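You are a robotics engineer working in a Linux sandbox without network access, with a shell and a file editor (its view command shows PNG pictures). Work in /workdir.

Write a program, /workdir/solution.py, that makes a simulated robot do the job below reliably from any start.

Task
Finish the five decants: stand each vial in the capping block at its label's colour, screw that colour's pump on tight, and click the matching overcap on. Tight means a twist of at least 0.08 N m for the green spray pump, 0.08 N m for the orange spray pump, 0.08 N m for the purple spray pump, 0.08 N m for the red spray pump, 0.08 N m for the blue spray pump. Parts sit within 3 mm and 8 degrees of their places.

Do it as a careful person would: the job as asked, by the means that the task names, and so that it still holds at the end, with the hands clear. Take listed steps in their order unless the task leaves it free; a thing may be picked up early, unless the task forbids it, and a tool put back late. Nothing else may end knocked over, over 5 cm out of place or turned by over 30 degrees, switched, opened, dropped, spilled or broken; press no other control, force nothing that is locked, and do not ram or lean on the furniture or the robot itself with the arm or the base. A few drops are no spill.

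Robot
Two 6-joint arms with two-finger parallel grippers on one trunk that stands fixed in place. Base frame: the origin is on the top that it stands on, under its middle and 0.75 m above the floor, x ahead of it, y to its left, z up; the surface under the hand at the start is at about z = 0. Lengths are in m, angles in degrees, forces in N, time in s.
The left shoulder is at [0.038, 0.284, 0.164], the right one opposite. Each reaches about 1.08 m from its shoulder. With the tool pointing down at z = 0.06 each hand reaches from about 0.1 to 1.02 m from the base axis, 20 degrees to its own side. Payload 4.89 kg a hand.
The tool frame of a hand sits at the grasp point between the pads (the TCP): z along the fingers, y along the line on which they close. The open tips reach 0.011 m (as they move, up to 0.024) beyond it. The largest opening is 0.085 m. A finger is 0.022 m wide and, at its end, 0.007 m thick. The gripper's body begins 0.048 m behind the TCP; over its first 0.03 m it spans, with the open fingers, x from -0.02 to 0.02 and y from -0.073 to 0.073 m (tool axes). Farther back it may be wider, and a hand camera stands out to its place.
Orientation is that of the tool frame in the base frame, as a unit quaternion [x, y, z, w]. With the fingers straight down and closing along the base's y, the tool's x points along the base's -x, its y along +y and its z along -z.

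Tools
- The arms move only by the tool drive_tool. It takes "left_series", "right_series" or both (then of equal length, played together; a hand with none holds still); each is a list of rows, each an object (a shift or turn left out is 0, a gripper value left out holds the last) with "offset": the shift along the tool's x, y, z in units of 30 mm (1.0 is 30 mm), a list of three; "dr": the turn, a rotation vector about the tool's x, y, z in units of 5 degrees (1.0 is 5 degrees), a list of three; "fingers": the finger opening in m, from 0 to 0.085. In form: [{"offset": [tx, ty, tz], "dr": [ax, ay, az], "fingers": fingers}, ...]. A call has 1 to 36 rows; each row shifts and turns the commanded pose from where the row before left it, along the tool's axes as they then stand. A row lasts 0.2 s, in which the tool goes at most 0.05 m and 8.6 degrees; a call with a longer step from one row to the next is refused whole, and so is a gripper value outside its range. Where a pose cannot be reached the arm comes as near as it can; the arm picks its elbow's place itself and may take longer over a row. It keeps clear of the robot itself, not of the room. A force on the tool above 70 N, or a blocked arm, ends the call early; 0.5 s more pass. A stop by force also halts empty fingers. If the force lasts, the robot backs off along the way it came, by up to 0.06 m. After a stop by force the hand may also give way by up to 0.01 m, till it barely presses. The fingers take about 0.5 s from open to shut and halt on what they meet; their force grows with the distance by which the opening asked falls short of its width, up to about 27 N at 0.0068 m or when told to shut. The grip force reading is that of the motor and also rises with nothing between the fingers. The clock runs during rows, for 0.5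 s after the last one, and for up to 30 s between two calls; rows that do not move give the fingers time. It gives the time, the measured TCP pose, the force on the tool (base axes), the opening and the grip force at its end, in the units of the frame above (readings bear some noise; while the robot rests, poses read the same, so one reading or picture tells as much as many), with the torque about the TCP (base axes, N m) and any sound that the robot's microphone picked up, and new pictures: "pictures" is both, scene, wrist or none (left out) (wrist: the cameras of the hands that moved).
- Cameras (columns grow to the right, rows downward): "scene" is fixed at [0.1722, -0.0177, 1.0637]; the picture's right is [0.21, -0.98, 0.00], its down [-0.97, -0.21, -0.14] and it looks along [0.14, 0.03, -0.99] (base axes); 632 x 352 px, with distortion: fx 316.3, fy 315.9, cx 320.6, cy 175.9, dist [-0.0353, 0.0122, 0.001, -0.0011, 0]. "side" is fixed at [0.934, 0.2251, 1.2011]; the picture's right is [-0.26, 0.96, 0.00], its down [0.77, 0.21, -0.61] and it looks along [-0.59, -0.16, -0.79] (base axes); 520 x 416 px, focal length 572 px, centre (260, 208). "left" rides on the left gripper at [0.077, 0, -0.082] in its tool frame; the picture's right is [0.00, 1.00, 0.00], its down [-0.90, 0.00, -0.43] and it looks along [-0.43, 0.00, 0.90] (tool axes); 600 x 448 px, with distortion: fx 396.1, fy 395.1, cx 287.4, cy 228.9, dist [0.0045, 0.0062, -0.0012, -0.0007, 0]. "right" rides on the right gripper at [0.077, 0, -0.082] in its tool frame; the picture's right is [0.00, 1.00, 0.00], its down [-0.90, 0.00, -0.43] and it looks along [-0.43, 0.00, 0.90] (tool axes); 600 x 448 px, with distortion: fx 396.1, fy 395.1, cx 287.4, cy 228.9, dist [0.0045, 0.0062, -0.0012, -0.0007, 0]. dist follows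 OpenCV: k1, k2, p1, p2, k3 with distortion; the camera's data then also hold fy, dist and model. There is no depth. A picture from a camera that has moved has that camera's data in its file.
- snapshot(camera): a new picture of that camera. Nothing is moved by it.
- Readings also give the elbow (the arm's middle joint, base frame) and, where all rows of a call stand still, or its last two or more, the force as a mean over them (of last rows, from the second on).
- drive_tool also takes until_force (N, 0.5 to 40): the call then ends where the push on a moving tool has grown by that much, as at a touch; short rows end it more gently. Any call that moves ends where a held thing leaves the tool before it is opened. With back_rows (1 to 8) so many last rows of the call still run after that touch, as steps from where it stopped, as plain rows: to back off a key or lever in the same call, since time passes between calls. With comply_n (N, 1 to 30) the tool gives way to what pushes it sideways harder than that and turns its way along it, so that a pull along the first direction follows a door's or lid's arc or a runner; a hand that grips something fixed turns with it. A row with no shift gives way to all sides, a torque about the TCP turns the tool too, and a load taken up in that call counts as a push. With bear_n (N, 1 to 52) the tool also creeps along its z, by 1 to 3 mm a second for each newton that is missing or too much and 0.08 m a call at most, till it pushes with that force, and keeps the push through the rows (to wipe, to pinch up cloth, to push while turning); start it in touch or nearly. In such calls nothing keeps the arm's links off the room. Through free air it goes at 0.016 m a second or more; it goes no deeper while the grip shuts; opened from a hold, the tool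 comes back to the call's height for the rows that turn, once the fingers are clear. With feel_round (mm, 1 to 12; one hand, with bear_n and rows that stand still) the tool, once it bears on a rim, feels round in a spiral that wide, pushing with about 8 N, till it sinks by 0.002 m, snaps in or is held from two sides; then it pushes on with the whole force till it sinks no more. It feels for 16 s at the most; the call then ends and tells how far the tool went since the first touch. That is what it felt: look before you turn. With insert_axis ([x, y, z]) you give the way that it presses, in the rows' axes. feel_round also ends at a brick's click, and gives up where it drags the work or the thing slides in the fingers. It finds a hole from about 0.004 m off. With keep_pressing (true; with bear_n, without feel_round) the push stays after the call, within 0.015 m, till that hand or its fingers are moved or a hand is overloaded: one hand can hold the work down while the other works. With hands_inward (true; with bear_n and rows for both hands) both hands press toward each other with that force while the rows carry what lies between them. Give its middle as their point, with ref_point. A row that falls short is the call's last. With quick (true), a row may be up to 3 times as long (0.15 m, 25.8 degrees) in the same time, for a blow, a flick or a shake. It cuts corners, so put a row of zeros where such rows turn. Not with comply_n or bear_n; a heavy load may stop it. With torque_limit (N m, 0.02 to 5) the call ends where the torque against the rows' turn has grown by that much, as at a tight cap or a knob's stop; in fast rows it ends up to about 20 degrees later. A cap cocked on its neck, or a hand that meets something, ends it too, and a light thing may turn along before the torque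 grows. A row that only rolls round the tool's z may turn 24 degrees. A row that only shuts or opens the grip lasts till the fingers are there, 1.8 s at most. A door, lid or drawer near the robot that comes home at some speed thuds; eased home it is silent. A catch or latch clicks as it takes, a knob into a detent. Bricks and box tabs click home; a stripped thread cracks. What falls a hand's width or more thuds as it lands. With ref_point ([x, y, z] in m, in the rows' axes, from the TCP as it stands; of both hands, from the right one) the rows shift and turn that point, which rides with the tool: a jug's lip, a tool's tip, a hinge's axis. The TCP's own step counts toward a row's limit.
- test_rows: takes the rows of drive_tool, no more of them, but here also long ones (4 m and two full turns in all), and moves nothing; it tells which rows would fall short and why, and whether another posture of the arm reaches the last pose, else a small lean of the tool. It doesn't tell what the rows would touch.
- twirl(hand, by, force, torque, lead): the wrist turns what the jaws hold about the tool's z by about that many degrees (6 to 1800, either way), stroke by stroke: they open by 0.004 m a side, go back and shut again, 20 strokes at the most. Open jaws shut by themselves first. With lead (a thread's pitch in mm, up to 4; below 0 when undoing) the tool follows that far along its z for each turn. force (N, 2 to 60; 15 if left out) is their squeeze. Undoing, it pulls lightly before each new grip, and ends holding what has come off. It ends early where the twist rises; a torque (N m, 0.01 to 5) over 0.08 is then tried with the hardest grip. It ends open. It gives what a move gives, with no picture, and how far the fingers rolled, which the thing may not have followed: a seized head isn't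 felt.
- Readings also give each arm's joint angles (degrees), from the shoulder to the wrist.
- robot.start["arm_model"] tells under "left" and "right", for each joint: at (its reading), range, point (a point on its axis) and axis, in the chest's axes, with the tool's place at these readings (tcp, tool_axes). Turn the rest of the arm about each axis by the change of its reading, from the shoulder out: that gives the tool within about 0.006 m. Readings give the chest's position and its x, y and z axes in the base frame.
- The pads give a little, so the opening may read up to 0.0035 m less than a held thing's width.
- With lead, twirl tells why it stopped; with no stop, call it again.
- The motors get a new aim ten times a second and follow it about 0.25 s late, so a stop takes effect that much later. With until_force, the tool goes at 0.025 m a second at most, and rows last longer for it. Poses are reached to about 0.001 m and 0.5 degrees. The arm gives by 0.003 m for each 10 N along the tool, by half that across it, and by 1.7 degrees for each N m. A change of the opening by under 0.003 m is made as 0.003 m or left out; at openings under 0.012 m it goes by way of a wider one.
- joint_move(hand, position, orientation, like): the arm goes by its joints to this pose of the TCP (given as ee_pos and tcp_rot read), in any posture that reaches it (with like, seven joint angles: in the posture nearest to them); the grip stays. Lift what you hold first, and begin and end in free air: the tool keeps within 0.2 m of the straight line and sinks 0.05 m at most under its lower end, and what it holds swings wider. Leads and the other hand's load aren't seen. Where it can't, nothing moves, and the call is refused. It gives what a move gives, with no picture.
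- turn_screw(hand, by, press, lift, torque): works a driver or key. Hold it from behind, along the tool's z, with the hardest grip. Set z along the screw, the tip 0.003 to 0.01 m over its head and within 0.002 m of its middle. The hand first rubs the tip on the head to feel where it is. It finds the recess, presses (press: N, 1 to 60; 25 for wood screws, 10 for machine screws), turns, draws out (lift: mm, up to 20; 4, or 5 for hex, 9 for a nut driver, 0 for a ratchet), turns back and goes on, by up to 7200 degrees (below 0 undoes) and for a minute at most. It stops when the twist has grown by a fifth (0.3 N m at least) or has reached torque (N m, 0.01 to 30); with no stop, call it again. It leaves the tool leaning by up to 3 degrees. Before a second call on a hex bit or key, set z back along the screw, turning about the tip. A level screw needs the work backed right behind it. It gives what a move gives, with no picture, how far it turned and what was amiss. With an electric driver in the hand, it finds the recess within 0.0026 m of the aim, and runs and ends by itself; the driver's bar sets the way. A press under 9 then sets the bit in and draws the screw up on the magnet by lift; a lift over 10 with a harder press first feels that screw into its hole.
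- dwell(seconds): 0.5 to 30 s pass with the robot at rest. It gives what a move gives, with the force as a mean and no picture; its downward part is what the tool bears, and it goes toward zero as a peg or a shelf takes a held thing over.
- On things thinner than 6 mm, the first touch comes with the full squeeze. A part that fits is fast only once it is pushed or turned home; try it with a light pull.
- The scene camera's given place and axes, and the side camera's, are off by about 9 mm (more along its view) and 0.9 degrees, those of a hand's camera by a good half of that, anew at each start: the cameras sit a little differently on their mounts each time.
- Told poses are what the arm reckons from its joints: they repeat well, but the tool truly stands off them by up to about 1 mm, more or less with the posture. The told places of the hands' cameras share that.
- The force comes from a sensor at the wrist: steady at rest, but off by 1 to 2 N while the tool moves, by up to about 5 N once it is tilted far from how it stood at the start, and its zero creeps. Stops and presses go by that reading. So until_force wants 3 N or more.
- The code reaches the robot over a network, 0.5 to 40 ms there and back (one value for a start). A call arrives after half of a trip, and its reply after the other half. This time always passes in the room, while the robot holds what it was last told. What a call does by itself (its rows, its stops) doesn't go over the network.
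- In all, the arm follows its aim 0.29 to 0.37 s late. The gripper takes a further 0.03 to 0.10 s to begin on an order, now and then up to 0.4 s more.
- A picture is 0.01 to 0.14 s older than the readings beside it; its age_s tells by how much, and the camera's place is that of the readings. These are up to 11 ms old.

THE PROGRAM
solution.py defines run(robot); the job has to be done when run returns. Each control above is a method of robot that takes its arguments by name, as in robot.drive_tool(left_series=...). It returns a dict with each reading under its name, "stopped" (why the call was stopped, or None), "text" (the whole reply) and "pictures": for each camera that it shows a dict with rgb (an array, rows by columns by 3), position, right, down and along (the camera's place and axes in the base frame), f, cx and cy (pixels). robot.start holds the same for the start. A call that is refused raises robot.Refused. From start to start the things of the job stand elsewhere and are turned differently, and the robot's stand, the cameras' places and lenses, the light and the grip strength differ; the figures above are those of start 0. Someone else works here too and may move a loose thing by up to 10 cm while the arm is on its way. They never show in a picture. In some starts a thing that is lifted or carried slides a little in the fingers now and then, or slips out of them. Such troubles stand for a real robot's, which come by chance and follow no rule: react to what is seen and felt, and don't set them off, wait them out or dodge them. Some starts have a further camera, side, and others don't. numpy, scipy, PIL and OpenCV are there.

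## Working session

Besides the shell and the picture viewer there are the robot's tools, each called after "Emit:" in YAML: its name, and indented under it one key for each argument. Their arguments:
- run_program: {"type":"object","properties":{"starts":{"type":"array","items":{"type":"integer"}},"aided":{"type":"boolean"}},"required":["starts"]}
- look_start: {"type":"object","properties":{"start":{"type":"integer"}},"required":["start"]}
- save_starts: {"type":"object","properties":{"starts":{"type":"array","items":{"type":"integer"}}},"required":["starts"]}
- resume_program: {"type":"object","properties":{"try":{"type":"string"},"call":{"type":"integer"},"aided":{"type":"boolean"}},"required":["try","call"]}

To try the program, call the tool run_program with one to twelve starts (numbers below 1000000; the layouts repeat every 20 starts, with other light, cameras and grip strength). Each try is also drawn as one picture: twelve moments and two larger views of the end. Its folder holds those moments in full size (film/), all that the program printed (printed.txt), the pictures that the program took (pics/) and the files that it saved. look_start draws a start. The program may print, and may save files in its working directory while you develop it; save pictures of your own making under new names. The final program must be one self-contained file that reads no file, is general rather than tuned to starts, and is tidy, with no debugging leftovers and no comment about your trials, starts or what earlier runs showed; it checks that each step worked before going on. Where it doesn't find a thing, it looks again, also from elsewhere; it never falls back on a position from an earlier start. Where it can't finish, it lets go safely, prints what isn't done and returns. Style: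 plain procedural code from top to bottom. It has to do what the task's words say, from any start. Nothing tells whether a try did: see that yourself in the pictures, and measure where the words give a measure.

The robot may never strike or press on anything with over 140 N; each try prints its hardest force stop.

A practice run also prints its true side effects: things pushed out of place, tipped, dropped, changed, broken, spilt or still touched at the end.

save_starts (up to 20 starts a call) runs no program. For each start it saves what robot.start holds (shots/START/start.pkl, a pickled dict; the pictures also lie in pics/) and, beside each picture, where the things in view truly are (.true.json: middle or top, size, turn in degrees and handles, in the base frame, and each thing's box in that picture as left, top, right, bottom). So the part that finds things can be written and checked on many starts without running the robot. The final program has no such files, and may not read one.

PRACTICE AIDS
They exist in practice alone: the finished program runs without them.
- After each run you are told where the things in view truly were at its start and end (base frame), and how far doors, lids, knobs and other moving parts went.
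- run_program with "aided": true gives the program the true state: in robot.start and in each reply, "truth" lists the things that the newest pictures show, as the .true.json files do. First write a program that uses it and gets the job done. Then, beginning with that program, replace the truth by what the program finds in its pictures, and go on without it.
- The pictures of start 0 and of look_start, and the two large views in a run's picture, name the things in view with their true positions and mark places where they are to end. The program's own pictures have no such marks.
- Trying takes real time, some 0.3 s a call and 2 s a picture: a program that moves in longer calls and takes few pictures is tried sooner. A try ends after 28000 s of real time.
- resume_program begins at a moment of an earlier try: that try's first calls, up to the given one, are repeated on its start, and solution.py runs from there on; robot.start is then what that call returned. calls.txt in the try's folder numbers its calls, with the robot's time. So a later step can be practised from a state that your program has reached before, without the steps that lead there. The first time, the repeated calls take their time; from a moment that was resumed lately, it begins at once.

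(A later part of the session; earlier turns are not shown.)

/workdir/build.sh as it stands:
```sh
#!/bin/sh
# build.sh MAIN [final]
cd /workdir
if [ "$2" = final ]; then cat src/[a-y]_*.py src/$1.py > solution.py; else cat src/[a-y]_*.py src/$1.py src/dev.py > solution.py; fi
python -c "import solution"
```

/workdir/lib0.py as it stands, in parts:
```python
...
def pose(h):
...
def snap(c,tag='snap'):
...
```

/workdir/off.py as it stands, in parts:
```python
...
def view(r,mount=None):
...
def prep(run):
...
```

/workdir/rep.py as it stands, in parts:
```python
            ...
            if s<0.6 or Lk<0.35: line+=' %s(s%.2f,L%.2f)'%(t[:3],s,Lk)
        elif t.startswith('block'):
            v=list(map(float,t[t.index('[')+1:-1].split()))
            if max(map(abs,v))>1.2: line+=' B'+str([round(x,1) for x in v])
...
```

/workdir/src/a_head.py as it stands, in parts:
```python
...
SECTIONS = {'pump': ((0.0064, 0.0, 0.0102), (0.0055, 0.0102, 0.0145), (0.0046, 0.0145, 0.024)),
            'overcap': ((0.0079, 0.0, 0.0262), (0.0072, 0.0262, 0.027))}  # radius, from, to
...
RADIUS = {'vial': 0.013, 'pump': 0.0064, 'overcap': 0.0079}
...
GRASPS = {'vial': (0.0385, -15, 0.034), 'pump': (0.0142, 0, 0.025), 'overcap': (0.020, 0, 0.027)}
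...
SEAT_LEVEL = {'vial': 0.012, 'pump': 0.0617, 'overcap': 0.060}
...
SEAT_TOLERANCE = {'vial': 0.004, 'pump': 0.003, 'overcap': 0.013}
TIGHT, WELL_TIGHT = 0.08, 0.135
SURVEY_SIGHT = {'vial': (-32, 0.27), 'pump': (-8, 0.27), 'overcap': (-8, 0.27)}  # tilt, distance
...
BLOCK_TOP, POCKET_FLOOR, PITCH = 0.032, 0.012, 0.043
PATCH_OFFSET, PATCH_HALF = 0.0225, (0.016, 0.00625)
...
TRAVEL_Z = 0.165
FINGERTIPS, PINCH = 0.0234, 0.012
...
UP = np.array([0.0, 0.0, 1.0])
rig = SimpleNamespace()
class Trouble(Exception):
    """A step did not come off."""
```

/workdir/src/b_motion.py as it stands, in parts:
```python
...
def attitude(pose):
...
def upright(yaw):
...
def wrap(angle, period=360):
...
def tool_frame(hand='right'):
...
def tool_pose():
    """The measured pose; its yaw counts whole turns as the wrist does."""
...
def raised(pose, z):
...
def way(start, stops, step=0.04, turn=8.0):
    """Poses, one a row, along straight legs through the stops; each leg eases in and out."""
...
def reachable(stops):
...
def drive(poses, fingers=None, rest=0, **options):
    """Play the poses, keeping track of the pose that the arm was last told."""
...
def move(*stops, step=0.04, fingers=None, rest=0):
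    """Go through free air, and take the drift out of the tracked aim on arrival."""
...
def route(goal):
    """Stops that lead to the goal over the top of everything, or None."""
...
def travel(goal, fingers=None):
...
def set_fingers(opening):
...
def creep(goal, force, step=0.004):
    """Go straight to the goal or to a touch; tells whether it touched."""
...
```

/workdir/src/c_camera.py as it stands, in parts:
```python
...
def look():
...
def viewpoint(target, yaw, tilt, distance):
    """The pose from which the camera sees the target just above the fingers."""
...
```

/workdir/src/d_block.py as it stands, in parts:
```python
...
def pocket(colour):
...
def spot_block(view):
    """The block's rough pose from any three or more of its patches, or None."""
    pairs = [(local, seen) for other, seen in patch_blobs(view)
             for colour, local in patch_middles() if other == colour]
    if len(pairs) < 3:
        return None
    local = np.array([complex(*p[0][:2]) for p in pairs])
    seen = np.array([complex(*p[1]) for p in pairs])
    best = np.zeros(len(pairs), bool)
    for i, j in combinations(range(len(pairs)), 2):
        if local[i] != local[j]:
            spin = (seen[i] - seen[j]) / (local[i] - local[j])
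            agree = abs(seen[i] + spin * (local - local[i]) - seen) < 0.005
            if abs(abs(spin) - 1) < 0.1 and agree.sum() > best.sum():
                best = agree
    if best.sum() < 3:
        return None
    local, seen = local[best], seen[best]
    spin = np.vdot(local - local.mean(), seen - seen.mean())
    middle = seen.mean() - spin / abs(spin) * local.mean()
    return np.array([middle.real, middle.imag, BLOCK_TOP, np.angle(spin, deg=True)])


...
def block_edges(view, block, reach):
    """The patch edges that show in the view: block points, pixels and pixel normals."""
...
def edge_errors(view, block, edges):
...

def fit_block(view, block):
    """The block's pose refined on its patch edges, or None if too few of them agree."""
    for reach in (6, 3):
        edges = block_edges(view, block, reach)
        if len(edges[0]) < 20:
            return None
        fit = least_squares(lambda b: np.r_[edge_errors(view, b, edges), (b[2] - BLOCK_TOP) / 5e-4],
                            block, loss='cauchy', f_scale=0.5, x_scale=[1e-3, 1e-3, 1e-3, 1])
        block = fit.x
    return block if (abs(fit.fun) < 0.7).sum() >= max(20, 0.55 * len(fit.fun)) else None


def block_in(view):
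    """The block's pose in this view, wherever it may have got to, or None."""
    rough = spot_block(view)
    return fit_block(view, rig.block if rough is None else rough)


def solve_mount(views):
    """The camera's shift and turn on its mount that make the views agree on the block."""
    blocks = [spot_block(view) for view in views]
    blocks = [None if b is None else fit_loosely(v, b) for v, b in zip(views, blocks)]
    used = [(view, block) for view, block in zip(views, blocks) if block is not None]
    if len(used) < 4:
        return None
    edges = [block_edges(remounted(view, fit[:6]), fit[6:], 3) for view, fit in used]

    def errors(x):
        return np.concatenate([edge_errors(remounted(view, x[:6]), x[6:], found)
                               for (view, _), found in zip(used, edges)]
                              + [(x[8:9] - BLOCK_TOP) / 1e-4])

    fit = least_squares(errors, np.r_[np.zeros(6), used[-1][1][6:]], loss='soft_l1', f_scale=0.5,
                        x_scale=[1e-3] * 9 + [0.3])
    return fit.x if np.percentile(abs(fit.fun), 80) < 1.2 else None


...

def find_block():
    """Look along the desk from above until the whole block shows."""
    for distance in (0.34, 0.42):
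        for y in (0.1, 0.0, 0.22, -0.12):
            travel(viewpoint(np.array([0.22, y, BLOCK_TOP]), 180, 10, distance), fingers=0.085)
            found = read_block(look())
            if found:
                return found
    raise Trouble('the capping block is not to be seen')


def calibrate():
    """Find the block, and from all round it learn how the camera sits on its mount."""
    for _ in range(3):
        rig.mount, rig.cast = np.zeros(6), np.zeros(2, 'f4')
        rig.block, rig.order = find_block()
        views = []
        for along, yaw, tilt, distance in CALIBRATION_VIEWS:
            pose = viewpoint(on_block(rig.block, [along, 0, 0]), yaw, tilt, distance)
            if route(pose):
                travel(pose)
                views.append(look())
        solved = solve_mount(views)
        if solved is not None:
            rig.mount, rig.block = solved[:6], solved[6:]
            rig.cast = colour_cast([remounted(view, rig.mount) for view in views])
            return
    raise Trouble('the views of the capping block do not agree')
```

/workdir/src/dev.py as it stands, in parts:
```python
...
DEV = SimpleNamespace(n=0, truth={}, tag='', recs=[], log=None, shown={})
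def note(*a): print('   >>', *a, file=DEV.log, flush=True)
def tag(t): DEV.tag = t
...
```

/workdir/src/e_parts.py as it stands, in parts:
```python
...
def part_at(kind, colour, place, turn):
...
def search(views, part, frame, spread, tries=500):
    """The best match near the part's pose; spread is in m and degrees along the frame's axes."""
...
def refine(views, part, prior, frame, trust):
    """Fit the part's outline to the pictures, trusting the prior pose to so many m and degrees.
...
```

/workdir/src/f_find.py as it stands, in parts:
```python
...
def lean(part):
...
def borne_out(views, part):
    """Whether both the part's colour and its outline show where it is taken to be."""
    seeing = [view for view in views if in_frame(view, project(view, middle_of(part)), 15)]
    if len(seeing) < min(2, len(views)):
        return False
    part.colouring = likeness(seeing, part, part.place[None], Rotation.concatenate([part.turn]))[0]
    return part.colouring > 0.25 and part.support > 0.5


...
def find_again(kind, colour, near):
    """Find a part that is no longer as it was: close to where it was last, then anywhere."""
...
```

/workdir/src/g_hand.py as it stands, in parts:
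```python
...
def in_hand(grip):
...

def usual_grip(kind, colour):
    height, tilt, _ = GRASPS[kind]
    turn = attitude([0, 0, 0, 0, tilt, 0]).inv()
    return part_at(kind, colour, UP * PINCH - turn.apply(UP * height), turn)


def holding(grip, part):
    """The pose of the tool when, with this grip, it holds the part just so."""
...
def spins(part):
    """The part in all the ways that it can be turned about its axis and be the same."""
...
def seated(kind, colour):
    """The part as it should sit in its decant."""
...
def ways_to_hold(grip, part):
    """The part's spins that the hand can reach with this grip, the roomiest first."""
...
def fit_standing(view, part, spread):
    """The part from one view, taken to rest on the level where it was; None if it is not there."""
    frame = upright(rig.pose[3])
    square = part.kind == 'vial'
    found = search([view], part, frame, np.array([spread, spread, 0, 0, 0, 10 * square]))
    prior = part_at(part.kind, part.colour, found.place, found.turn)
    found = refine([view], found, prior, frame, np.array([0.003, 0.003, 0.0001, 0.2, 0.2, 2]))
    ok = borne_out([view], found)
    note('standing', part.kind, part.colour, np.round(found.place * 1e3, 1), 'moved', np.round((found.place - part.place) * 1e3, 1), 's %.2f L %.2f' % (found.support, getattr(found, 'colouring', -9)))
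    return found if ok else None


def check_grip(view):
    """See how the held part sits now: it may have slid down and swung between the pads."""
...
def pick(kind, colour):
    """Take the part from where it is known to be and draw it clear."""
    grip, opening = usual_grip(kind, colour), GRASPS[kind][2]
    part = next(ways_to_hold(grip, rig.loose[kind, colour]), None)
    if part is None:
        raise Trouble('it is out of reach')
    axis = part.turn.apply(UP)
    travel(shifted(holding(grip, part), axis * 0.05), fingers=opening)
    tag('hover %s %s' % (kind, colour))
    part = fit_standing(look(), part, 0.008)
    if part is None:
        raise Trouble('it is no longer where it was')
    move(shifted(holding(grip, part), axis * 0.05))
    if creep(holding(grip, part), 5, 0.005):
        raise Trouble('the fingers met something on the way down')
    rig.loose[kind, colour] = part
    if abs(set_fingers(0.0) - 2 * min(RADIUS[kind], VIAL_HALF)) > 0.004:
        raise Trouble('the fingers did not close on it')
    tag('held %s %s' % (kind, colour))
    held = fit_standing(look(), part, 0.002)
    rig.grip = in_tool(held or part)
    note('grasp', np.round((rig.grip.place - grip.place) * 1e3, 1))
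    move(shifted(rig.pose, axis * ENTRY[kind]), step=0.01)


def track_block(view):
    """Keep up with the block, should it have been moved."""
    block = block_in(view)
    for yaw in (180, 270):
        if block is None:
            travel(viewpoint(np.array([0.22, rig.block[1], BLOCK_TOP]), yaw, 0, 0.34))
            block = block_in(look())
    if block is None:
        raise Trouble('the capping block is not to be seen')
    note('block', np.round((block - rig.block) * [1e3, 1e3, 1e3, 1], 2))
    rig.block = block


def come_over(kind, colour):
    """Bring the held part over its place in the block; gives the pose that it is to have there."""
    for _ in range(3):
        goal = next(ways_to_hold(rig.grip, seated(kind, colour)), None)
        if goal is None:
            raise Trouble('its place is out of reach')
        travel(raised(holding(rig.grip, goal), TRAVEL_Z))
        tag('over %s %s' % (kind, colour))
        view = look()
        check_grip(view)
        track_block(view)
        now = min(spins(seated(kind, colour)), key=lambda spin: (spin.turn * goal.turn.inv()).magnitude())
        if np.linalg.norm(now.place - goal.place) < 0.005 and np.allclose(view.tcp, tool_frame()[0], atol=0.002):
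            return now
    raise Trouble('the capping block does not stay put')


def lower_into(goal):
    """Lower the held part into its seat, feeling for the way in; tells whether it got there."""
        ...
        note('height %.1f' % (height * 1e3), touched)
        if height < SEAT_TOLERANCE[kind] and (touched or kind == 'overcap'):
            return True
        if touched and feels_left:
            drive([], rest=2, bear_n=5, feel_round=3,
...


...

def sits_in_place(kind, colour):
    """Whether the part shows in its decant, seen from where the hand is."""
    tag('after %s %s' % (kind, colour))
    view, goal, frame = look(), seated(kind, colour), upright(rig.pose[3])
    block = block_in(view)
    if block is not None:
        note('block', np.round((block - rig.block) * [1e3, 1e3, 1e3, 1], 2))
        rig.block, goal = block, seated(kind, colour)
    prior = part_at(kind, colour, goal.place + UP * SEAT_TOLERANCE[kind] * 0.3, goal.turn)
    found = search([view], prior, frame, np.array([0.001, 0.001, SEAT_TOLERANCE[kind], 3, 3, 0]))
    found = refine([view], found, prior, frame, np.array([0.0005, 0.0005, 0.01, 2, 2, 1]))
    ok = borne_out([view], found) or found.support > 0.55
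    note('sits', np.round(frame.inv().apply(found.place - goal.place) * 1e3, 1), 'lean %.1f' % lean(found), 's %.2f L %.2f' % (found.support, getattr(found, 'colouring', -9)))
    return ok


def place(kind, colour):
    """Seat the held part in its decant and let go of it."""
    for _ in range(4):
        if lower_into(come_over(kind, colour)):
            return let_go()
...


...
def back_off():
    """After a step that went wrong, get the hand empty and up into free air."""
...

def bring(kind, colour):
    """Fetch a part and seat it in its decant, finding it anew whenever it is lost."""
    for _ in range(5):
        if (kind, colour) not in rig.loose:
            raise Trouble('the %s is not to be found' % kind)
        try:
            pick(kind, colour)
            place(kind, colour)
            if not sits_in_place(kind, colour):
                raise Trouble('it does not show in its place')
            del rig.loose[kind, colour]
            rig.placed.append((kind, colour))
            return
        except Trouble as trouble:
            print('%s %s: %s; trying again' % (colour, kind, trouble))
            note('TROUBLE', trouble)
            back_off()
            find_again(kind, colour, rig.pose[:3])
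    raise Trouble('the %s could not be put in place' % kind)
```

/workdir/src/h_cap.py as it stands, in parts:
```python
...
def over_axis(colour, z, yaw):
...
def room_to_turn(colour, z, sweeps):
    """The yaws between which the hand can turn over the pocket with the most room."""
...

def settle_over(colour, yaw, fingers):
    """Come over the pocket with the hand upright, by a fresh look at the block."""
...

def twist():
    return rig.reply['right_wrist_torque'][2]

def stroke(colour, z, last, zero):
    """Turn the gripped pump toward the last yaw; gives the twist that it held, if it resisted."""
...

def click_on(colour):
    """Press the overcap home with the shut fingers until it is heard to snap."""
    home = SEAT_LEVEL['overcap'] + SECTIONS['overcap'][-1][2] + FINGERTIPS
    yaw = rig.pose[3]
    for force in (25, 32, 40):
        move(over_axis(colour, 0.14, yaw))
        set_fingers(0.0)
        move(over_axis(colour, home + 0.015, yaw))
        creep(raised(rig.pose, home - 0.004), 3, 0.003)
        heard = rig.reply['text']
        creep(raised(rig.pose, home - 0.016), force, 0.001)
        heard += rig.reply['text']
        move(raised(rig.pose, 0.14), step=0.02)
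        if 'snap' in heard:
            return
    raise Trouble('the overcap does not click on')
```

```bash
cd /workdir && cat > t14.py <<'E'
from off import *
# block fit statistics in close views
def stats(view, block):
    for reach in (6, 3):
        edges = block_edges(view, block, reach)
        if len(edges[0]) < 8: return None,0,len(edges[0])
        fit = least_squares(lambda b: np.r_[edge_errors(view, b, edges), (b[2] - BLOCK_TOP) / 5e-4], block, loss='cauchy', f_scale=0.5, x_scale=[1e-3, 1e-3, 1e-3, 1])
        block = fit.x
    return block,(abs(fit.fun) < 0.7).sum(),len(fit.fun)
rng=np.random.default_rng(0)
for run in ('19.10','19.17','19.19','19.6'):
    R=prep(run); b0=[r for r in R if r['tag'].startswith('over')][0]['block']
    out=[];bad=[]
    for r in R:
        if r['tag'].split(' ')[0] in('over','after','settle'):
            v=view(r); b=r['block']
            if np.linalg.norm((b-b0)[:2])>0.02: b=last
            last=b
            f,n,m=stats(v,b); out.append((n,m,r['n'],r['tag'],None if f is None else np.round((f-b)*[1e3,1e3,1e3,1],1)))
            for k in range(3):
                a=rng.uniform(0,6.3); d=rng.uniform(.006,.1); c=b+[d*np.cos(a),d*np.sin(a),0,rng.uniform(-10,10)]
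                f,n,m=stats(v,c)
                if f is not None and np.linalg.norm((f-b)[:2])>0.002: bad.append((n,m,np.round((f-b)*[1e3,1e3,1e3,1]).tolist()))
    out.sort(key=lambda o:o[0]/max(o[1],1)); print(run,len(out)); [print('  ',o) for o in out[:6]]
    print('  min n',sorted(o[0] for o in out)[:8])
    bad.sort(reverse=True); print('  bad',bad[:6])
E
./build.sh z_main && python t14.py
```

```text
19.10 33
   (np.int64(107), 141, 406, 'over pump blue', array([-0.1, -0. , -0.2,  0. ]))
   (np.int64(118), 154, 165, 'over vial blue', array([ 0. ,  0.1,  0.2, -0.1]))
   (np.int64(129), 151, 429, 'settle blue', array([-0.4,  0.1, -0.1, -0. ]))
   (np.int64(139), 162, 351, 'over pump red', array([ 0.2, -0.2, -0.2,  0. ]))
   (np.int64(130), 150, 417, 'settle blue', array([-0.3,  0. , -0. ,  0. ]))
   (np.int64(132), 152, 423, 'settle blue', array([-0.3,  0.4, -0.1, -0. ]))
  min n [np.int64(107), np.int64(110), np.int64(112), np.int64(115), np.int64(118), np.int64(119), np.int64(119), np.int64(120)]
  bad [(np.int64(52), 54, [-29.0, 36.0, -1.0, -0.0]), (np.int64(47), 77, [-9.0, 16.0, -5.0, -0.0]), (np.int64(47), 54, [-33.0, -23.0, 0.0, -0.0]), (np.int64(36), 72, [-6.0, -3.0, 1.0, 4.0]), (np.int64(34), 83, [34.0, 93.0, -5.0, -2.0]), (np.int64(34), 83, [-1.0, -12.0, -0.0, -2.0])]
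19.17 35
   (np.int64(117), 150, 173, 'over vial blue', array([-0.1, -0.1,  0.1,  0.1]))
   (np.int64(110), 127, 206, 'after pump green', array([-0.4, -0.1, -0.1, -0.1]))
   (np.int64(147), 168, 151, 'over vial red', array([ 0.2,  0.3, -0.2,  0. ]))
   (np.int64(158), 178, 458, 'over pump blue', array([-0. , -0.2,  0. , -0. ]))
   (np.int64(147), 164, 599, 'over overcap blue', array([-0.1,  0.3, -0.1, -0. ]))
   (np.int64(156), 174, 368, 'after pump red', array([ 0.6, -0.3, -0.3,  0. ]))
  min n [np.int64(107), np.int64(110), np.int64(117), np.int64(119), np.int64(119), np.int64(121), np.int64(129), np.int64(131)]
  bad [(np.int64(101), 101, [-43.0, -13.0, 0.0, -0.0]), (np.int64(55), 88, [4.0, 5.0, -4.0, -0.0]), (np.int64(49), 54, [-45.0, -6.0, 0.0, -0.0]), (np.int64(39), 42, [-58.0, -19.0, 0.0, 0.0]), (np.int64(37), 48, [30.0, -55.0, -0.0, -0.0]), (np.int64(36), 58, [34.0, 54.0, -0.0, 0.0])]
19.19 65
   (np.int64(113), 150, 194, 'over vial blue', array([ 0.1,  0.4, -0.1,  0.1]))
   (np.int64(125), 159, 693, 'settle purple', array([ 0.1,  0.2, -0. , -0.1]))
   (np.int64(135), 169, 1088, 'over pump red', array([ 0.1,  0.2, -0.2, -0. ]))
   (np.int64(133), 165, 752, 'over pump red', array([-0.1,  0.1, -0.3, -0. ]))
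   (np.int64(134), 166, 835, 'over pump red', array([ 0.2,  0.2, -0.2, -0. ]))
   (np.int64(135), 167, 796, 'over pump red', array([ 0.2,  0.2, -0.3, -0. ]))
  min n [np.int64(74), np.int64(74), np.int64(93), np.int64(95), np.int64(104), np.int64(113), np.int64(113), np.int64(113)]
  bad [(np.int64(70), 97, [-43.0, 0.0, -0.0, 0.0]), (np.int64(54), 64, [-86.0, 45.0, -1.0, -0.0]), (np.int64(47), 97, [7.0, -2.0, 0.0, 1.0]), (np.int64(46), 86, [39.0, -14.0, 3.0, -1.0]), (np.int64(43), 63, [-40.0, -13.0, 0.0, -0.0]), (np.int64(40), 79, [-16.0, -0.0, 3.0, -1.0])]
19.6 35
   (np.int64(124), 157, 77, 'over vial green', array([ 0. ,  0.3, -0.1, -0. ]))
   (np.int64(138), 170, 103, 'over vial orange', array([-0.1, -0.5,  0.5,  0. ]))
   (np.int64(144), 167, 318, 'after pump purple', array([-0.1, -0.1, -0.1,  0. ]))
   (np.int64(114), 130, 195, 'over pump green', array([-0.5, -0.5, -0.7,  0.1]))
   (np.int64(140), 156, 502, 'after overcap orange', array([ 0.1,  0.1, -0. ,  0. ]))
   (np.int64(153), 170, 206, 'settle green', array([-0.3, -0.7,  0.2, -0. ]))
  min n [np.int64(75), np.int64(80), np.int64(96), np.int64(103), np.int64(103), np.int64(107), np.int64(111), np.int64(114)]
  bad [(np.int64(74), 91, [7.0, 15.0, -0.0, 0.0]), (np.int64(68), 84, [-41.0, 18.0, -0.0, -0.0]), (np.int64(54), 54, [-32.0, -71.0, 0.0, 0.0]), (np.int64(43), 53, [-18.0, -70.0, -0.0, 0.0]), (np.int64(39), 111, [22.0, 46.0, -0.0, -9.0]), (np.int64(38), 80, [60.0, 19.0, 0.0, -1.0])]
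```

```bash
cd /workdir && grep -h "height" runs/01[5-9]*/log.txt | grep False | sort | uniq -c | sort -rn | head -5; cat > t15.py <<'E'
from off import *
def sits(view,kind,colour):
    goal, frame = seated(kind, colour), upright(rig.pose[3])
    prior = part_at(kind, colour, goal.place + UP * SEAT_TOLERANCE[kind] * 0.3, goal.turn)
    found = search([view], prior, frame, np.array([0.001, 0.001, SEAT_TOLERANCE[kind], 3, 3, 0]))
    found = refine([view], found, prior, frame, np.array([0.0005, 0.0005, 0.01, 2, 2, 1]))
    borne_out([view],found)
    return "%s(%.2f,%.2f)"%(colour[0],found.support,getattr(found,'colouring',-9))
from collections import defaultdict
A=defaultdict(list)
for run in ('19.10','19.17','19.19','19.6'):
    R=prep(run); b0=[r for r in R if r['tag'].startswith('over')][0]['block']; done=set()
    for r in R:
        w=r['tag'].split()
        if w and w[0]=='after':
            v=view(r); rig.pose=tool_pose(); b=fit_block(v,r['block'])
            if b is None or np.linalg.norm((b-b0)[:2])>0.02: continue
            rig.block=b; k,c=w[1:]; done.add((k,c))
            A[k,'present'].append(sits(v,k,c))
            nxt={'vial':'pump','pump':'overcap'}.get(k)
            if nxt: A[nxt,'absent'].append(sits(v,nxt,c))
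            if k=='vial':
                i=rig.order.index(c)
                for j in (i-1,i+1):
                    if 0<=j<5 and ('vial',rig.order[j]) not in done: A['vial','absent'].append(sits(v,'vial',rig.order[j]))
for k in sorted(A): print(k,' '.join(A[k]))
E
python t15.py
```

```text
     17    >> height -4.6 False
     15    >> height -4.8 False
     12    >> height -4.2 False
      9    >> height -5.0 False
      9    >> height -4.3 False
('overcap', 'absent') g(0.60,0.79) o(0.34,-0.01) p(0.61,0.53) r(0.43,0.04) b(0.51,0.40) g(0.48,0.86) o(0.58,0.16) p(0.35,0.47) r(0.35,0.06) r(0.35,0.07) b(0.35,0.54) g(0.41,0.40) p(0.36,0.41) b(0.32,0.40) g(0.35,0.53) o(0.35,0.22) p(0.48,0.43) r(0.41,0.02) b(0.66,0.85)
('overcap', 'present') g(0.97,0.95) o(0.77,0.47) r(0.99,0.76) o(0.88,0.24) p(0.78,0.95) r(0.88,0.52) b(0.81,0.96) b(0.90,0.95) g(0.90,0.96) o(0.88,0.54) p(0.94,0.95) r(0.94,0.56) b(0.93,0.94)
('pump', 'absent') g(0.20,-0.80) o(0.43,-1.00) p(0.44,-0.79) r(0.29,-0.95) b(0.37,-0.82) g(0.20,-0.87) o(0.46,-1.00) p(0.38,-0.77) r(0.42,-0.99) b(0.53,-0.68) g(0.10,-0.90) o(0.38,-1.00) p(0.33,-0.83) r(0.44,-0.98) b(0.21,-0.83) g(0.34,-0.82) o(0.39,-1.00) p(0.39,-0.68) r(0.36,-0.98) b(0.21,-0.79)
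('pump', 'present') g(0.76,0.96) o(0.87,0.57) p(0.94,0.96) r(0.97,0.69) b(0.97,0.97) g(0.87,0.95) o(0.82,0.39) p(0.88,0.95) r(0.41,0.36) r(0.94,0.53) b(0.91,0.98) g(0.88,0.97) p(0.90,0.97) b(0.91,0.96) g(0.96,0.97) o(0.87,0.65) p(0.90,0.95) r(0.91,0.64) b(0.99,0.94)
('vial', 'absent') o(0.21,-0.73) p(0.00,-0.83) r(0.07,-1.00) b(0.11,-0.75) o(0.36,-0.86) p(0.00,-0.82) r(0.04,-1.00) b(0.11,-0.75) o(0.04,-1.00) p(0.00,-0.82) r(0.00,-1.00) b(0.00,-0.79) o(0.64,-1.00) p(0.39,-0.78) r(0.46,-1.00) b(0.21,-0.72)
('vial', 'present') g(0.86,0.96) o(1.00,-0.13) p(0.86,0.82) r(0.79,0.55) b(0.86,0.94) g(0.93,0.99) o(0.75,-0.96) p(0.79,0.48) r(0.93,-0.18) b(0.79,0.90) g(0.64,0.89) o(0.79,-0.88) p(0.75,0.45) r(0.93,0.04) b(0.79,0.95) g(0.86,0.73) o(0.79,-0.77) p(0.93,0.66) r(0.86,0.16) b(0.86,0.90)
```

```bash
cd /workdir && cp -r src src_v19 && python - <<'E'
import re
def sub(f,a,b,n=1):
    s=open('src/'+f).read(); assert s.count(a)>=1,(f,a); open('src/'+f,'w').write(s.replace(a,b) if n==0 else s.replace(a,b,n))
def between(f,a,b,new):
    s=open('src/'+f).read(); i=s.index(a); j=s.index(b,i) if b else len(s); open('src/'+f,'w').write(s[:i]+new+s[j:])
sub('a_head.py','TIGHT, WELL_TIGHT = 0.08, 0.135','SNUG, TIGHT, WELL_TIGHT = 0.06, 0.10, 0.125  # N m as read; the margin covers the drift of the sensor')
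sub('d_block.py','''from any three or more of its patches, or None."""''','''from three or more patches, of both its rows, or None."""''')
sub('d_block.py','''    if best.sum() < 3:
        return None''','''    if best.sum() < 3 or np.ptp(local[best].imag) == 0:
        return None''')
between('d_block.py','def fit_block','def solve_mount','''def fit_block(view, block):
    """The block's pose refined on its patch edges, or None if it is not about there."""
    for reach in (6, 3):
        edges = block_edges(view, block, reach)
        if len(edges[0]) < 40:
            return None
        fit = least_squares(lambda b: np.r_[edge_errors(view, b, edges), (b[2] - BLOCK_TOP) / 5e-4],
                            block, loss='cauchy', f_scale=0.5, x_scale=[1e-3, 1e-3, 1e-3, 1])
        block = fit.x
    agree = abs(fit.fun[:-1]) < 0.7
    at_ends = abs(wrap(edges[0][:, 0], PITCH)) > 0.9 * PATCH_HALF[0]
    note('edges', agree.sum(), len(agree), (agree & at_ends).sum())
    return block if agree.mean() > 0.6 and (agree & at_ends).sum() >= 12 else None


''')
between('d_block.py','def find_block','def calibrate','''def from_above(recognise, near):
    """Look down along the desk until the block is recognised."""
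    for distance in (0.34, 0.42):
        for shift in (0, -0.1, 0.12, -0.22):
            stops = route(viewpoint(np.array([0.22, near + shift, BLOCK_TOP]), 180, 10, distance))
            if stops:
                move(*stops, rest=1)
                tag('above')
                found = recognise(look())
                if found is not None:
                    return found
    raise Trouble('the capping block is not to be seen')


def watch_block(stance, fingers=None):
    """Take up a stance that goes with the block, wherever that now is, and look from there."""
    for _ in range(3):
        label = DEV.tag
        travel(stance(), fingers)
        view = look()
        block = fit_block(view, rig.block)
        if block is not None:
            note('block', np.round((block - rig.block) * [1e3, 1e3, 1e3, 1], 2))
            rig.block = block
            return view
        block = from_above(spot_block, rig.block[1])
        note('NOTE block moved', np.round((block - rig.block) * [1e3, 1e3, 1e3, 1], 1))
        tag(label)
        rig.block = block
    raise Trouble('the capping block does not stay put')


''')
sub('d_block.py','find_block()','from_above(read_block, 0.1)')
sub('f_find.py','return part.colouring > 0.25 and part.support > 0.5','return part.colouring > 0.2 and part.support > 0.55 - 0.2 * part.colouring')
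sub('g_hand.py','''def usual_grip(kind, colour):
    height, tilt, _ = GRASPS[kind]
    turn = attitude([0, 0, 0, 0, tilt, 0]).inv()
    return part_at(kind, colour, UP * PINCH - turn.apply(UP * height), turn)
''','''def grips_for(kind, colour):
    """The grips that a part can be taken with, the usual one first."""
    height, tilt, _ = GRASPS[kind]
    for extra in (0, 8, -8, 15, -15):
        turn = attitude([0, 0, 0, 0, tilt + extra, 0]).inv()
        yield part_at(kind, colour, UP * PINCH - turn.apply(UP * (height + 1.5e-4 * abs(extra))), turn)
''')
sub('g_hand.py','''    grip, opening = usual_grip(kind, colour), GRASPS[kind][2]
    part = next(ways_to_hold(grip, rig.loose[kind, colour]), None)
''','''    grip, part = next(((grip, spin) for grip in grips_for(kind, colour)
                       if any(ways_to_hold(grip, seated(kind, colour)))
                       for spin in ways_to_hold(grip, rig.loose[kind, colour])), (None, None))
''')
sub('g_hand.py','axis * 0.05), fingers=opening)','axis * 0.05), fingers=GRASPS[kind][2])')
between('g_hand.py','def track_block','def lower_into','''def come_over(kind, colour):
    """Bring the held part over its place in the block; gives the pose that it is to have there."""
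    def stance():
        goal = next(ways_to_hold(rig.grip, seated(kind, colour)), None)
        if goal is None:
            raise Trouble('its place is out of reach')
        return raised(holding(rig.grip, goal), TRAVEL_Z)

    tag('over %s %s' % (kind, colour))
    check_grip(watch_block(stance))
    return min(spins(seated(kind, colour)),
               key=lambda spin: (spin.turn * in_hand(rig.grip).turn.inv()).magnitude())


''')
sub('g_hand.py','''        if height < SEAT_TOLERANCE[kind] and (touched or kind == 'overcap'):
            return True
''','''        if touched and abs(height) < SEAT_TOLERANCE[kind]:
            return True
        if not touched and height < -0.002:
            break
''')
between('g_hand.py','def sits_in_place','def place','''def sits_in_place(kind, colour):
    """Whether the part shows in its decant, seen with the hand turned as it is."""
    angles = rig.pose[3:]
    tag('after %s %s' % (kind, colour))
    view = watch_block(lambda: np.array([*pocket(colour)[:2], 0.14, *angles]))
    goal, frame = seated(kind, colour), upright(rig.pose[3])
    prior = part_at(kind, colour, goal.place + UP * SEAT_TOLERANCE[kind] * 0.3, goal.turn)
    found = search([view], prior, frame, np.array([0.001, 0.001, SEAT_TOLERANCE[kind], 3, 3, 0]))
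    found = refine([view], found, prior, frame, np.array([0.0005, 0.0005, 0.01, 2, 2, 1]))
    ok = borne_out([view], found) or (kind == 'vial' and found.support > 0.55)
    note('sits', np.round(frame.inv().apply(found.place - goal.place) * 1e3, 1), 'lean %.1f' % lean(found), 's %.2f L %.2f' % (found.support, getattr(found, 'colouring', -9)))
    return ok


''')
sub('g_hand.py','''    for _ in range(4):
        if lower_into(come_over''','''    for _ in range(3):
        if lower_into(come_over''')
between('g_hand.py','def bring',None,'''def bring(kind, colour):
    """Fetch a part and seat it in its decant, finding it anew whenever it is lost."""
    for _ in range(5):
        if (kind, colour) not in rig.loose:
            raise Trouble('the %s is not to be found' % kind)
        try:
            pick(kind, colour)
            place(kind, colour)
        except Trouble as trouble:
            print('%s %s: %s; looking again' % (colour, kind, trouble))
            note('TROUBLE', trouble)
            back_off()
        near = rig.pose[:3]
        if np.linalg.norm((near - pocket(colour))[:2]) < 0.03 and sits_in_place(kind, colour):
            del rig.loose[kind, colour]
            rig.placed.append((kind, colour))
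            return
        note('NOTE find again')
        find_again(kind, colour, near)
    raise Trouble('the %s could not be put in place' % kind)
''')
between('h_cap.py','def settle_over','def twist','')
between('h_cap.py','def stroke','def click_on','''def stroke(colour, z, last):
    """Grip the pump and turn it toward the last yaw; gives the greatest twist that it held."""
    zero, held = twist(), 0
    if abs(set_fingers(0.0) - 2 * RADIUS['pump']) > 0.003:
        raise Trouble('the fingers did not close on the pump')
    if drive(way(rig.pose, [over_axis(colour, z, last + 12)], turn=7.0), torque_limit=SNUG)['stopped']:
        log = []
        while held < WELL_TIGHT and rig.pose[3] > last + 4:
            drive([rig.pose - [0, 0, 0, 4, 0, 0]], rest=3)
            held = max(held, twist() - zero)
            log.append(twist() - zero)
        note('resists', np.round(log, 2))
    return held


def screw_on(colour):
    """Turn the pump clockwise, stroke by stroke, until the wrist feels it tight."""
    z = SEAT_LEVEL['pump'] + GRASPS['pump'][0] + PINCH - 0.0005
    first, last = room_to_turn(colour, z, (140, 105, 70))
    tag('settle ' + colour)
    watch_block(lambda: over_axis(colour, 0.14, first), GRASPS['pump'][2])
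    move(over_axis(colour, 0.12, first))
    if creep(over_axis(colour, z, first), 5, 0.005):
        raise Trouble('the fingers met something beside the pump')
    turned, twists = 0, np.zeros(1)
    while turned < 1000 and max(twists) < WELL_TIGHT and sum(twists > TIGHT) < 2:
        move(over_axis(colour, z, first), rest=3)
        twists = np.append(twists, stroke(colour, z - 0.0015, last))
        turned += first - rig.pose[3]
        note('turned %.0f' % turned, np.round(twists, 2))
        set_fingers(0.021)
    move(raised(rig.pose, 0.14), step=0.02)
    if max(twists) < TIGHT:
        raise Trouble('the pump does not come tight')


''')
between('h_cap.py','def click_on',None,'''def click_on(colour):
    """Press the overcap home with the shut fingers until it is heard to snap."""
    home = SEAT_LEVEL['overcap'] + SECTIONS['overcap'][-1][2] + FINGERTIPS
    yaw = rig.pose[3] if reachable([over_axis(colour, home, rig.pose[3])]) else room_to_turn(colour, home, (0,))[0]
    for force in (25, 32, 40):
        travel(over_axis(colour, 0.14, yaw), fingers=0.0)
        move(over_axis(colour, home + 0.015, yaw))
        creep(raised(rig.pose, home - 0.003), 3, 0.003)
        note('NOTE top %.1f' % ((tool_frame()[0][2] - home) * 1e3))
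        if tool_frame()[0][2] < home - 0.0015:
            raise Trouble('the overcap is not on the pump')
        heard = rig.reply['text']
        creep(raised(rig.pose, home - 0.016), force, 0.001)
        heard += rig.reply['text']
        move(raised(rig.pose, 0.14), step=0.02)
        if 'snap' in heard:
            return
    raise Trouble('the overcap does not click on')
''')
s=open('rep.py').read()
s=s.replace("v=list(map(float,t[t.index('[')+1:-1].split()))","v=list(map(float,t[t.index('[')+1:-1].split())); v[3]=(v[3]+180)%360-180")
s=s.replace("        elif t.startswith('block'):","        elif t.startswith('edges'):\n            a,b,c=map(int,t.split()[1:])\n            if a<0.68*b or c<16: line+=' E%d/%d/%d'%(a,b,c)\n        elif t.startswith('NOTE top'): line+=' top'+t[9:]\n        elif t.startswith('block'):")
open('rep.py','w').write(s)
E
./build.sh z_main; cat > t16.py <<'E'
from off import *
import io
DEV.log=io.StringIO()
for run in ('19.10','19.17','19.19','19.6'):
    R=prep(run); b0=[r for r in R if r['tag'].startswith('over')][0]['block']; DEV.log=io.StringIO(); fails=0
    for r in R:
        if r['tag'].split(' ')[0] in('over','after','settle'):
            v=view(r); b=r['block']
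            if np.linalg.norm((b-b0)[:2])>0.02: b=last
            last=b
            fails+=fit_block(v,b) is None
    E=np.array([list(map(int,l.split()[2:])) for l in DEV.log.getvalue().strip().split('\n')]); print(run,fails,np.sort(E[:,2])[:8])
E
python t16.py
```

```text
19.10 0 [29 33 35 35 36 36 36 36]
19.17 0 [30 33 34 34 36 36 36 39]
19.19 0 [17 18 26 28 29 31 31 32]
19.6 0 [18 24 29 30 30 30 30 31]
```

Emit:
run_program:
  starts: [30,39,37,34,23,28]
  aided: true

```text
start 30: the program ran to its end; ended at 900 s after 941 calls; force stops 0; side effects: none; picture: runs/022_start30/film.png
truly, at the start (base frame, m): capping block middle [0.247, 0.015, 0.016], turned -127.0 degrees; citrus decant vial middle [0.218, 0.313, 0.034], turned -72.0 degrees; amber decant vial middle [0.198, 0.221, 0.034], turned -72.0 degrees; violet decant vial middle [0.252, 0.21, 0.034], turned -72.0 degrees; cedar decant vial middle [0.235, 0.261, 0.034], turned -72.0 degrees; marine decant vial middle [0.181, 0.272, 0.034], turned -72.0 degrees; green spray pump middle [0.259, -0.214, 0.036], turned -92.0 degrees; green overcap middle [0.208, -0.249, 0.034], turned -92.0 degrees; orange spray pump middle [0.256, -0.288, 0.036], turned -92.0 degrees; orange overcap middle [0.212, -0.138, 0.034], turned -92.0 degrees; purple spray pump middle [0.262, -0.14, 0.036], turned -92.0 degrees; purple overcap middle [0.206, -0.286, 0.034], turned -92.0 degrees; red spray pump middle [0.258, -0.251, 0.036], turned -92.0 degrees; red overcap middle [0.21, -0.175, 0.034], turned -92.0 degrees; blue spray pump middle [0.26, -0.177, 0.036], turned -92.0 degrees; blue overcap middle [0.209, -0.212, 0.034], turned -92.0 degrees
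truly, at the end (base frame, m): capping block middle [0.248, 0.012, 0.016], turned -127.0 degrees; citrus decant vial middle [0.3, 0.08, 0.04], turned 140.0 degrees; amber decant vial middle [0.274, 0.046, 0.04], turned -35.0 degrees; violet decant vial middle [0.247, 0.012, 0.04], turned -40.0 degrees; cedar decant vial middle [0.221, -0.023, 0.04], turned -40.0 degrees; marine decant vial middle [0.196, -0.057, 0.04], turned -127.0 degrees; green spray pump middle [0.3, 0.08, 0.056], turned -123.0 degrees; green overcap middle [0.3, 0.08, 0.073], turned -35.0 degrees; orange spray pump middle [0.274, 0.046, 0.058], turned 37.0 degrees; orange overcap middle [0.212, -0.138, 0.034], turned -92.0 degrees; purple spray pump middle [0.247, 0.012, 0.056], turned -95.0 degrees; purple overcap middle [0.247, 0.012, 0.073], turned -70.0 degrees; red spray pump middle [0.221, -0.023, 0.056], turned 27.0 degrees; red overcap middle [0.221, -0.023, 0.073], turned -100.0 degrees; blue spray pump middle [0.196, -0.057, 0.056], turned -85.0 degrees; blue overcap middle [0.196, -0.057, 0.073], turned -75.0 degrees
orange pump: it is no longer where it was; looking again
orange pump: it is no longer where it was; looking again
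orange pump: it is no longer where it was; looking again
purple overcap: it is no longer where it was; looking again
Not done: the orange decant: the pump could not be put in place

start 39: the program ran to its end; ended at 785 s after 624 calls; force stops 0; side effects: none; picture: runs/022_start39/film.png
truly, at the start (base frame, m): capping block middle [0.216, 0.038, 0.016], turned -180.0 degrees; citrus decant vial middle [0.277, 0.248, 0.034], turned -123.0 degrees; amber decant vial middle [0.193, 0.206, 0.034], turned -123.0 degrees; violet decant vial middle [0.218, 0.158, 0.034], turned -123.0 degrees; cedar decant vial middle [0.248, 0.203, 0.034], turned -123.0 degrees; marine decant vial middle [0.222, 0.252, 0.034], turned -123.0 degrees; green spray pump middle [0.313, -0.111, 0.036], turned -80.0 degrees; green overcap middle [0.269, -0.156, 0.034], turned -80.0 degrees; orange spray pump middle [0.325, -0.184, 0.036], turned -80.0 degrees; orange overcap middle [0.251, -0.046, 0.034], turned -80.0 degrees; purple spray pump middle [0.3, -0.038, 0.036], turned -80.0 degrees; purple overcap middle [0.275, -0.192, 0.034], turned -80.0 degrees; red overcap middle [0.257, -0.083, 0.034], turned -80.0 degrees; blue spray pump middle [0.306, -0.074, 0.036], turned -80.0 degrees; blue overcap middle [0.263, -0.119, 0.034], turned -80.0 degrees; dropper cap middle [0.466, 0.134, 0.054], turned 120.0 degrees
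truly, at the end (base frame, m): capping block middle [0.216, 0.038, 0.016], turned -180.0 degrees; citrus decant vial middle [0.302, 0.039, 0.04], turned 179.0 degrees; amber decant vial middle [0.259, 0.039, 0.04], turned 178.0 degrees; violet decant vial middle [0.216, 0.039, 0.04], turned 178.0 degrees; cedar decant vial middle [0.173, 0.038, 0.04], turned 178.0 degrees; marine decant vial middle [0.13, 0.038, 0.04], turned 177.0 degrees; green spray pump middle [0.302, 0.039, 0.056], turned 7.0 degrees; green overcap middle [0.302, 0.039, 0.074], turned 36.0 degrees; orange spray pump middle [0.259, 0.039, 0.056], turned 77.0 degrees; orange overcap middle [0.259, 0.039, 0.073], turned -91.0 degrees; purple spray pump middle [0.216, 0.039, 0.056], turned 20.0 degrees; purple overcap middle [0.216, 0.039, 0.073], turned 60.0 degrees; red overcap middle [0.173, 0.038, 0.073], turned -102.0 degrees; blue spray pump middle [0.13, 0.038, 0.056], turned -48.0 degrees; blue overcap middle [0.13, 0.038, 0.073], turned -82.0 degrees; pump stand middle [0.288, -0.115, 0.02], turned -80.0 degrees
Not done: the green decant: the overcap does not click on

start 37: the program ran to its end; ended at 768 s after 623 calls; force stops 0; side effects: none; picture: runs/022_start37/film.png
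truly, at the start (base frame, m): capping block middle [0.208, 0.072, 0.016], turned -73.0 degrees; citrus decant vial middle [0.317, 0.354, 0.034], turned -93.0 degrees; amber decant vial middle [0.196, 0.267, 0.028], turned -80.0 degrees; violet decant vial middle [0.311, 0.246, 0.034], turned -93.0 degrees; cedar decant vial middle [0.314, 0.3, 0.034], turned -93.0 degrees; marine decant vial middle [0.268, 0.33, 0.034], turned -93.0 degrees; green spray pump middle [0.242, -0.154, 0.036], turned -90.0 degrees; green overcap middle [0.192, -0.191, 0.034], turned -90.0 degrees; orange spray pump middle [0.242, -0.228, 0.036], turned -90.0 degrees; orange overcap middle [0.192, -0.08, 0.034], turned -90.0 degrees; purple spray pump middle [0.242, -0.08, 0.036], turned -90.0 degrees; purple overcap middle [0.192, -0.228, 0.034], turned -90.0 degrees; red spray pump middle [0.242, -0.191, 0.036], turned -90.0 degrees; red overcap middle [0.192, -0.117, 0.034], turned -90.0 degrees; blue spray pump middle [0.242, -0.117, 0.036], turned -90.0 degrees; blue overcap middle [0.192, -0.154, 0.034], turned -90.0 degrees
truly, at the end (base frame, m): capping block middle [0.208, 0.072, 0.016], turned -73.0 degrees; citrus decant vial middle [0.182, 0.154, 0.04], turned -165.0 degrees; amber decant vial middle [0.195, 0.113, 0.04], turned -75.0 degrees; violet decant vial middle [0.208, 0.072, 0.04], turned 15.0 degrees; cedar decant vial middle [0.221, 0.03, 0.04], turned 15.0 degrees; marine decant vial middle [0.234, -0.01, 0.04], turned -75.0 degrees; green spray pump middle [0.182, 0.154, 0.056], turned -66.0 degrees; green overcap middle [0.182, 0.154, 0.073], turned 28.0 degrees; orange spray pump middle [0.195, 0.113, 0.056], turned 56.0 degrees; orange overcap middle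 [0.195, 0.113, 0.073], turned -80.0 degrees; purple spray pump middle [0.208, 0.072, 0.056], turned -79.0 degrees; purple overcap middle [0.208, 0.072, 0.073], turned 86.0 degrees; red spray pump middle [0.221, 0.03, 0.056], turned 37.0 degrees; red overcap middle [0.221, 0.03, 0.073], turned -82.0 degrees; blue spray pump middle [0.234, -0.01, 0.056], turned -77.0 degrees; blue overcap middle [0.234, -0.01, 0.073], turned -79.0 degrees

start 34: the program ran to its end; ended at 773 s after 726 calls; force stops 0; side effects: none; picture: runs/022_start34/film.png
truly, at the start (base frame, m): capping block middle [0.185, 0.183, 0.016], turned -67.0 degrees; citrus decant vial middle [0.291, 0.464, 0.034], turned -97.0 degrees; amber decant vial middle [0.234, 0.39, 0.034], turned -97.0 degrees; violet decant vial middle [0.278, 0.357, 0.034], turned -97.0 degrees; cedar decant vial middle [0.285, 0.411, 0.034], turned -97.0 degrees; marine decant vial middle [0.24, 0.443, 0.034], turned -97.0 degrees; green spray pump middle [0.294, -0.04, 0.036], turned -85.0 degrees; green overcap middle [0.248, -0.082, 0.034], turned -85.0 degrees; orange spray pump middle [0.301, -0.114, 0.036], turned -85.0 degrees; orange overcap middle [0.238, 0.029, 0.034], turned -85.0 degrees; purple spray pump middle [0.287, 0.033, 0.036], turned -85.0 degrees; purple overcap middle [0.251, -0.119, 0.034], turned -85.0 degrees; red spray pump middle [0.298, -0.077, 0.036], turned -85.0 degrees; red overcap middle [0.241, -0.008, 0.034], turned -85.0 degrees; blue spray pump middle [0.291, -0.004, 0.036], turned -85.0 degrees; blue overcap middle [0.245, -0.045, 0.034], turned -85.0 degrees
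truly, at the end (base frame, m): capping block middle [0.185, 0.181, 0.016], turned -67.0 degrees; citrus decant vial middle [0.151, 0.26, 0.04], turned -70.0 degrees; amber decant vial middle [0.168, 0.22, 0.04], turned -68.0 degrees; violet decant vial middle [0.185, 0.181, 0.04], turned -70.0 degrees; cedar decant vial middle [0.202, 0.141, 0.04], turned 20.0 degrees; marine decant vial middle [0.218, 0.101, 0.04], turned -70.0 degrees; green spray pump middle [0.151, 0.26, 0.056], turned -43.0 degrees; green overcap middle [0.151, 0.26, 0.073], turned 10.0 degrees; orange spray pump middle [0.301, -0.114, 0.036], turned -85.0 degrees; orange overcap middle [0.238, 0.029, 0.034], turned -85.0 degrees; purple spray pump middle [0.185, 0.181, 0.056], turned 5.0 degrees; purple overcap middle [0.185, 0.181, 0.073], turned 61.0 degrees; red spray pump middle [0.202, 0.141, 0.056], turned -28.0 degrees; red overcap middle [0.202, 0.141, 0.073], turned -82.0 degrees; blue spray pump middle [0.218, 0.101, 0.056], turned -53.0 degrees; blue overcap middle [0.218, 0.101, 0.073], turned -57.0 degrees
Not done: the orange decant: the vial is not to be found

start 23: the program ran to its end; ended at 745 s after 629 calls; force stops 0; side effects: none; picture: runs/022_start23/film.png
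truly, at the start (base frame, m): capping block middle [0.232, 0.091, 0.016], turned -97.0 degrees; citrus decant vial middle [0.331, 0.363, 0.034], turned -94.0 degrees; amber decant vial middle [0.278, 0.285, 0.034], turned -94.0 degrees; violet decant vial middle [0.324, 0.255, 0.034], turned -94.0 degrees; cedar decant vial middle [0.328, 0.309, 0.034], turned -94.0 degrees; marine decant vial middle [0.198, 0.294, 0.028], turned 63.0 degrees; green spray pump middle [0.28, -0.139, 0.036], turned -74.0 degrees; green overcap middle [0.242, -0.189, 0.034], turned -74.0 degrees; orange spray pump middle [0.3, -0.211, 0.036], turned -74.0 degrees; orange overcap middle [0.211, -0.082, 0.034], turned -74.0 degrees; purple spray pump middle [0.259, -0.068, 0.036], turned -74.0 degrees; purple overcap middle [0.252, -0.224, 0.034], turned -74.0 degrees; red spray pump middle [0.29, -0.175, 0.036], turned -74.0 degrees; red overcap middle [0.221, -0.118, 0.034], turned -74.0 degrees; blue spray pump middle [0.269, -0.104, 0.036], turned -74.0 degrees; blue overcap middle [0.232, -0.153, 0.034], turned -74.0 degrees
truly, at the end (base frame, m): capping block middle [0.232, 0.09, 0.016], turned -97.0 degrees; citrus decant vial middle [0.243, 0.175, 0.04], turned -100.0 degrees; amber decant vial middle [0.238, 0.133, 0.04], turned -97.0 degrees; violet decant vial middle [0.232, 0.09, 0.04], turned -10.0 degrees; cedar decant vial middle [0.227, 0.048, 0.04], turned -10.0 degrees; marine decant vial middle [0.221, 0.005, 0.04], turned 80.0 degrees; green spray pump middle [0.243, 0.175, 0.056], turned -77.0 degrees; green overcap middle [0.243, 0.175, 0.073], turned 43.0 degrees; orange spray pump middle [0.3, -0.21, 0.036], turned -74.0 degrees; orange overcap middle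 [0.211, -0.082, 0.034], turned -74.0 degrees; purple spray pump middle [0.232, 0.09, 0.056], turned -77.0 degrees; purple overcap middle [0.232, 0.09, 0.073], turned 77.0 degrees; red spray pump middle [0.227, 0.048, 0.056], turned 22.0 degrees; red overcap middle [0.227, 0.048, 0.073], turned -101.0 degrees; blue spray pump middle [0.221, 0.005, 0.056], turned -77.0 degrees; blue overcap middle [0.221, 0.005, 0.073], turned -44.0 degrees
solution.py:591: RuntimeWarning: invalid value encountered in divide
  total += (area * seen).sum(1) / area.sum(1).mean()
Not done: the orange decant: the vial is not to be found

start 28: the program ran to its end; ended at 782 s after 630 calls; force stops 0; side effects: none; picture: runs/022_start28/film.png
truly, at the start (base frame, m): capping block middle [0.197, 0.156, 0.016], turned -160.0 degrees; citrus decant vial middle [0.28, 0.428, 0.034], turned -71.0 degrees; amber decant vial middle [0.261, 0.336, 0.034], turned -71.0 degrees; violet decant vial middle [0.316, 0.326, 0.034], turned -71.0 degrees; cedar decant vial middle [0.298, 0.377, 0.034], turned -71.0 degrees; marine decant vial middle [0.244, 0.387, 0.034], turned -71.0 degrees; green spray pump middle [0.26, -0.038, 0.036], turned -100.0 degrees; green overcap middle [0.204, -0.065, 0.034], turned -100.0 degrees; orange spray pump middle [0.246, -0.111, 0.036], turned -100.0 degrees; orange overcap middle [0.224, 0.044, 0.034], turned -100.0 degrees; purple spray pump middle [0.273, 0.035, 0.036], turned -100.0 degrees; purple overcap middle [0.197, -0.102, 0.034], turned -100.0 degrees; red spray pump middle [0.253, -0.074, 0.036], turned -100.0 degrees; red overcap middle [0.217, 0.007, 0.034], turned -100.0 degrees; blue spray pump middle [0.266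, -0.002, 0.036], turned -100.0 degrees; blue overcap middle [0.21, -0.029, 0.034], turned -100.0 degrees
truly, at the end (base frame, m): capping block middle [0.198, 0.156, 0.016], turned -160.0 degrees; citrus decant vial middle [0.278, 0.185, 0.04], turned -163.0 degrees; amber decant vial middle [0.238, 0.171, 0.04], turned -73.0 degrees; violet decant vial middle [0.198, 0.156, 0.04], turned -73.0 degrees; cedar decant vial middle [0.157, 0.142, 0.04], turned -72.0 degrees; marine decant vial middle [0.117, 0.127, 0.04], turned -163.0 degrees; green spray pump middle [0.278, 0.185, 0.056], turned -91.0 degrees; green overcap middle [0.278, 0.185, 0.073], turned -6.0 degrees; orange spray pump middle [0.238, 0.171, 0.056], turned 55.0 degrees; orange overcap middle [0.238, 0.171, 0.073], turned -118.0 degrees; purple spray pump middle [0.198, 0.156, 0.056], turned -107.0 degrees; purple overcap middle [0.198, 0.156, 0.073], turned 47.0 degrees; red spray pump middle [0.157, 0.142, 0.056], turned 16.0 degrees; red overcap middle [0.157, 0.142, 0.073], turned -109.0 degrees; blue spray pump middle [0.117, 0.127, 0.056], turned -105.0 degrees; blue overcap middle [0.117, 0.127, 0.073], turned -105.0 degrees
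```

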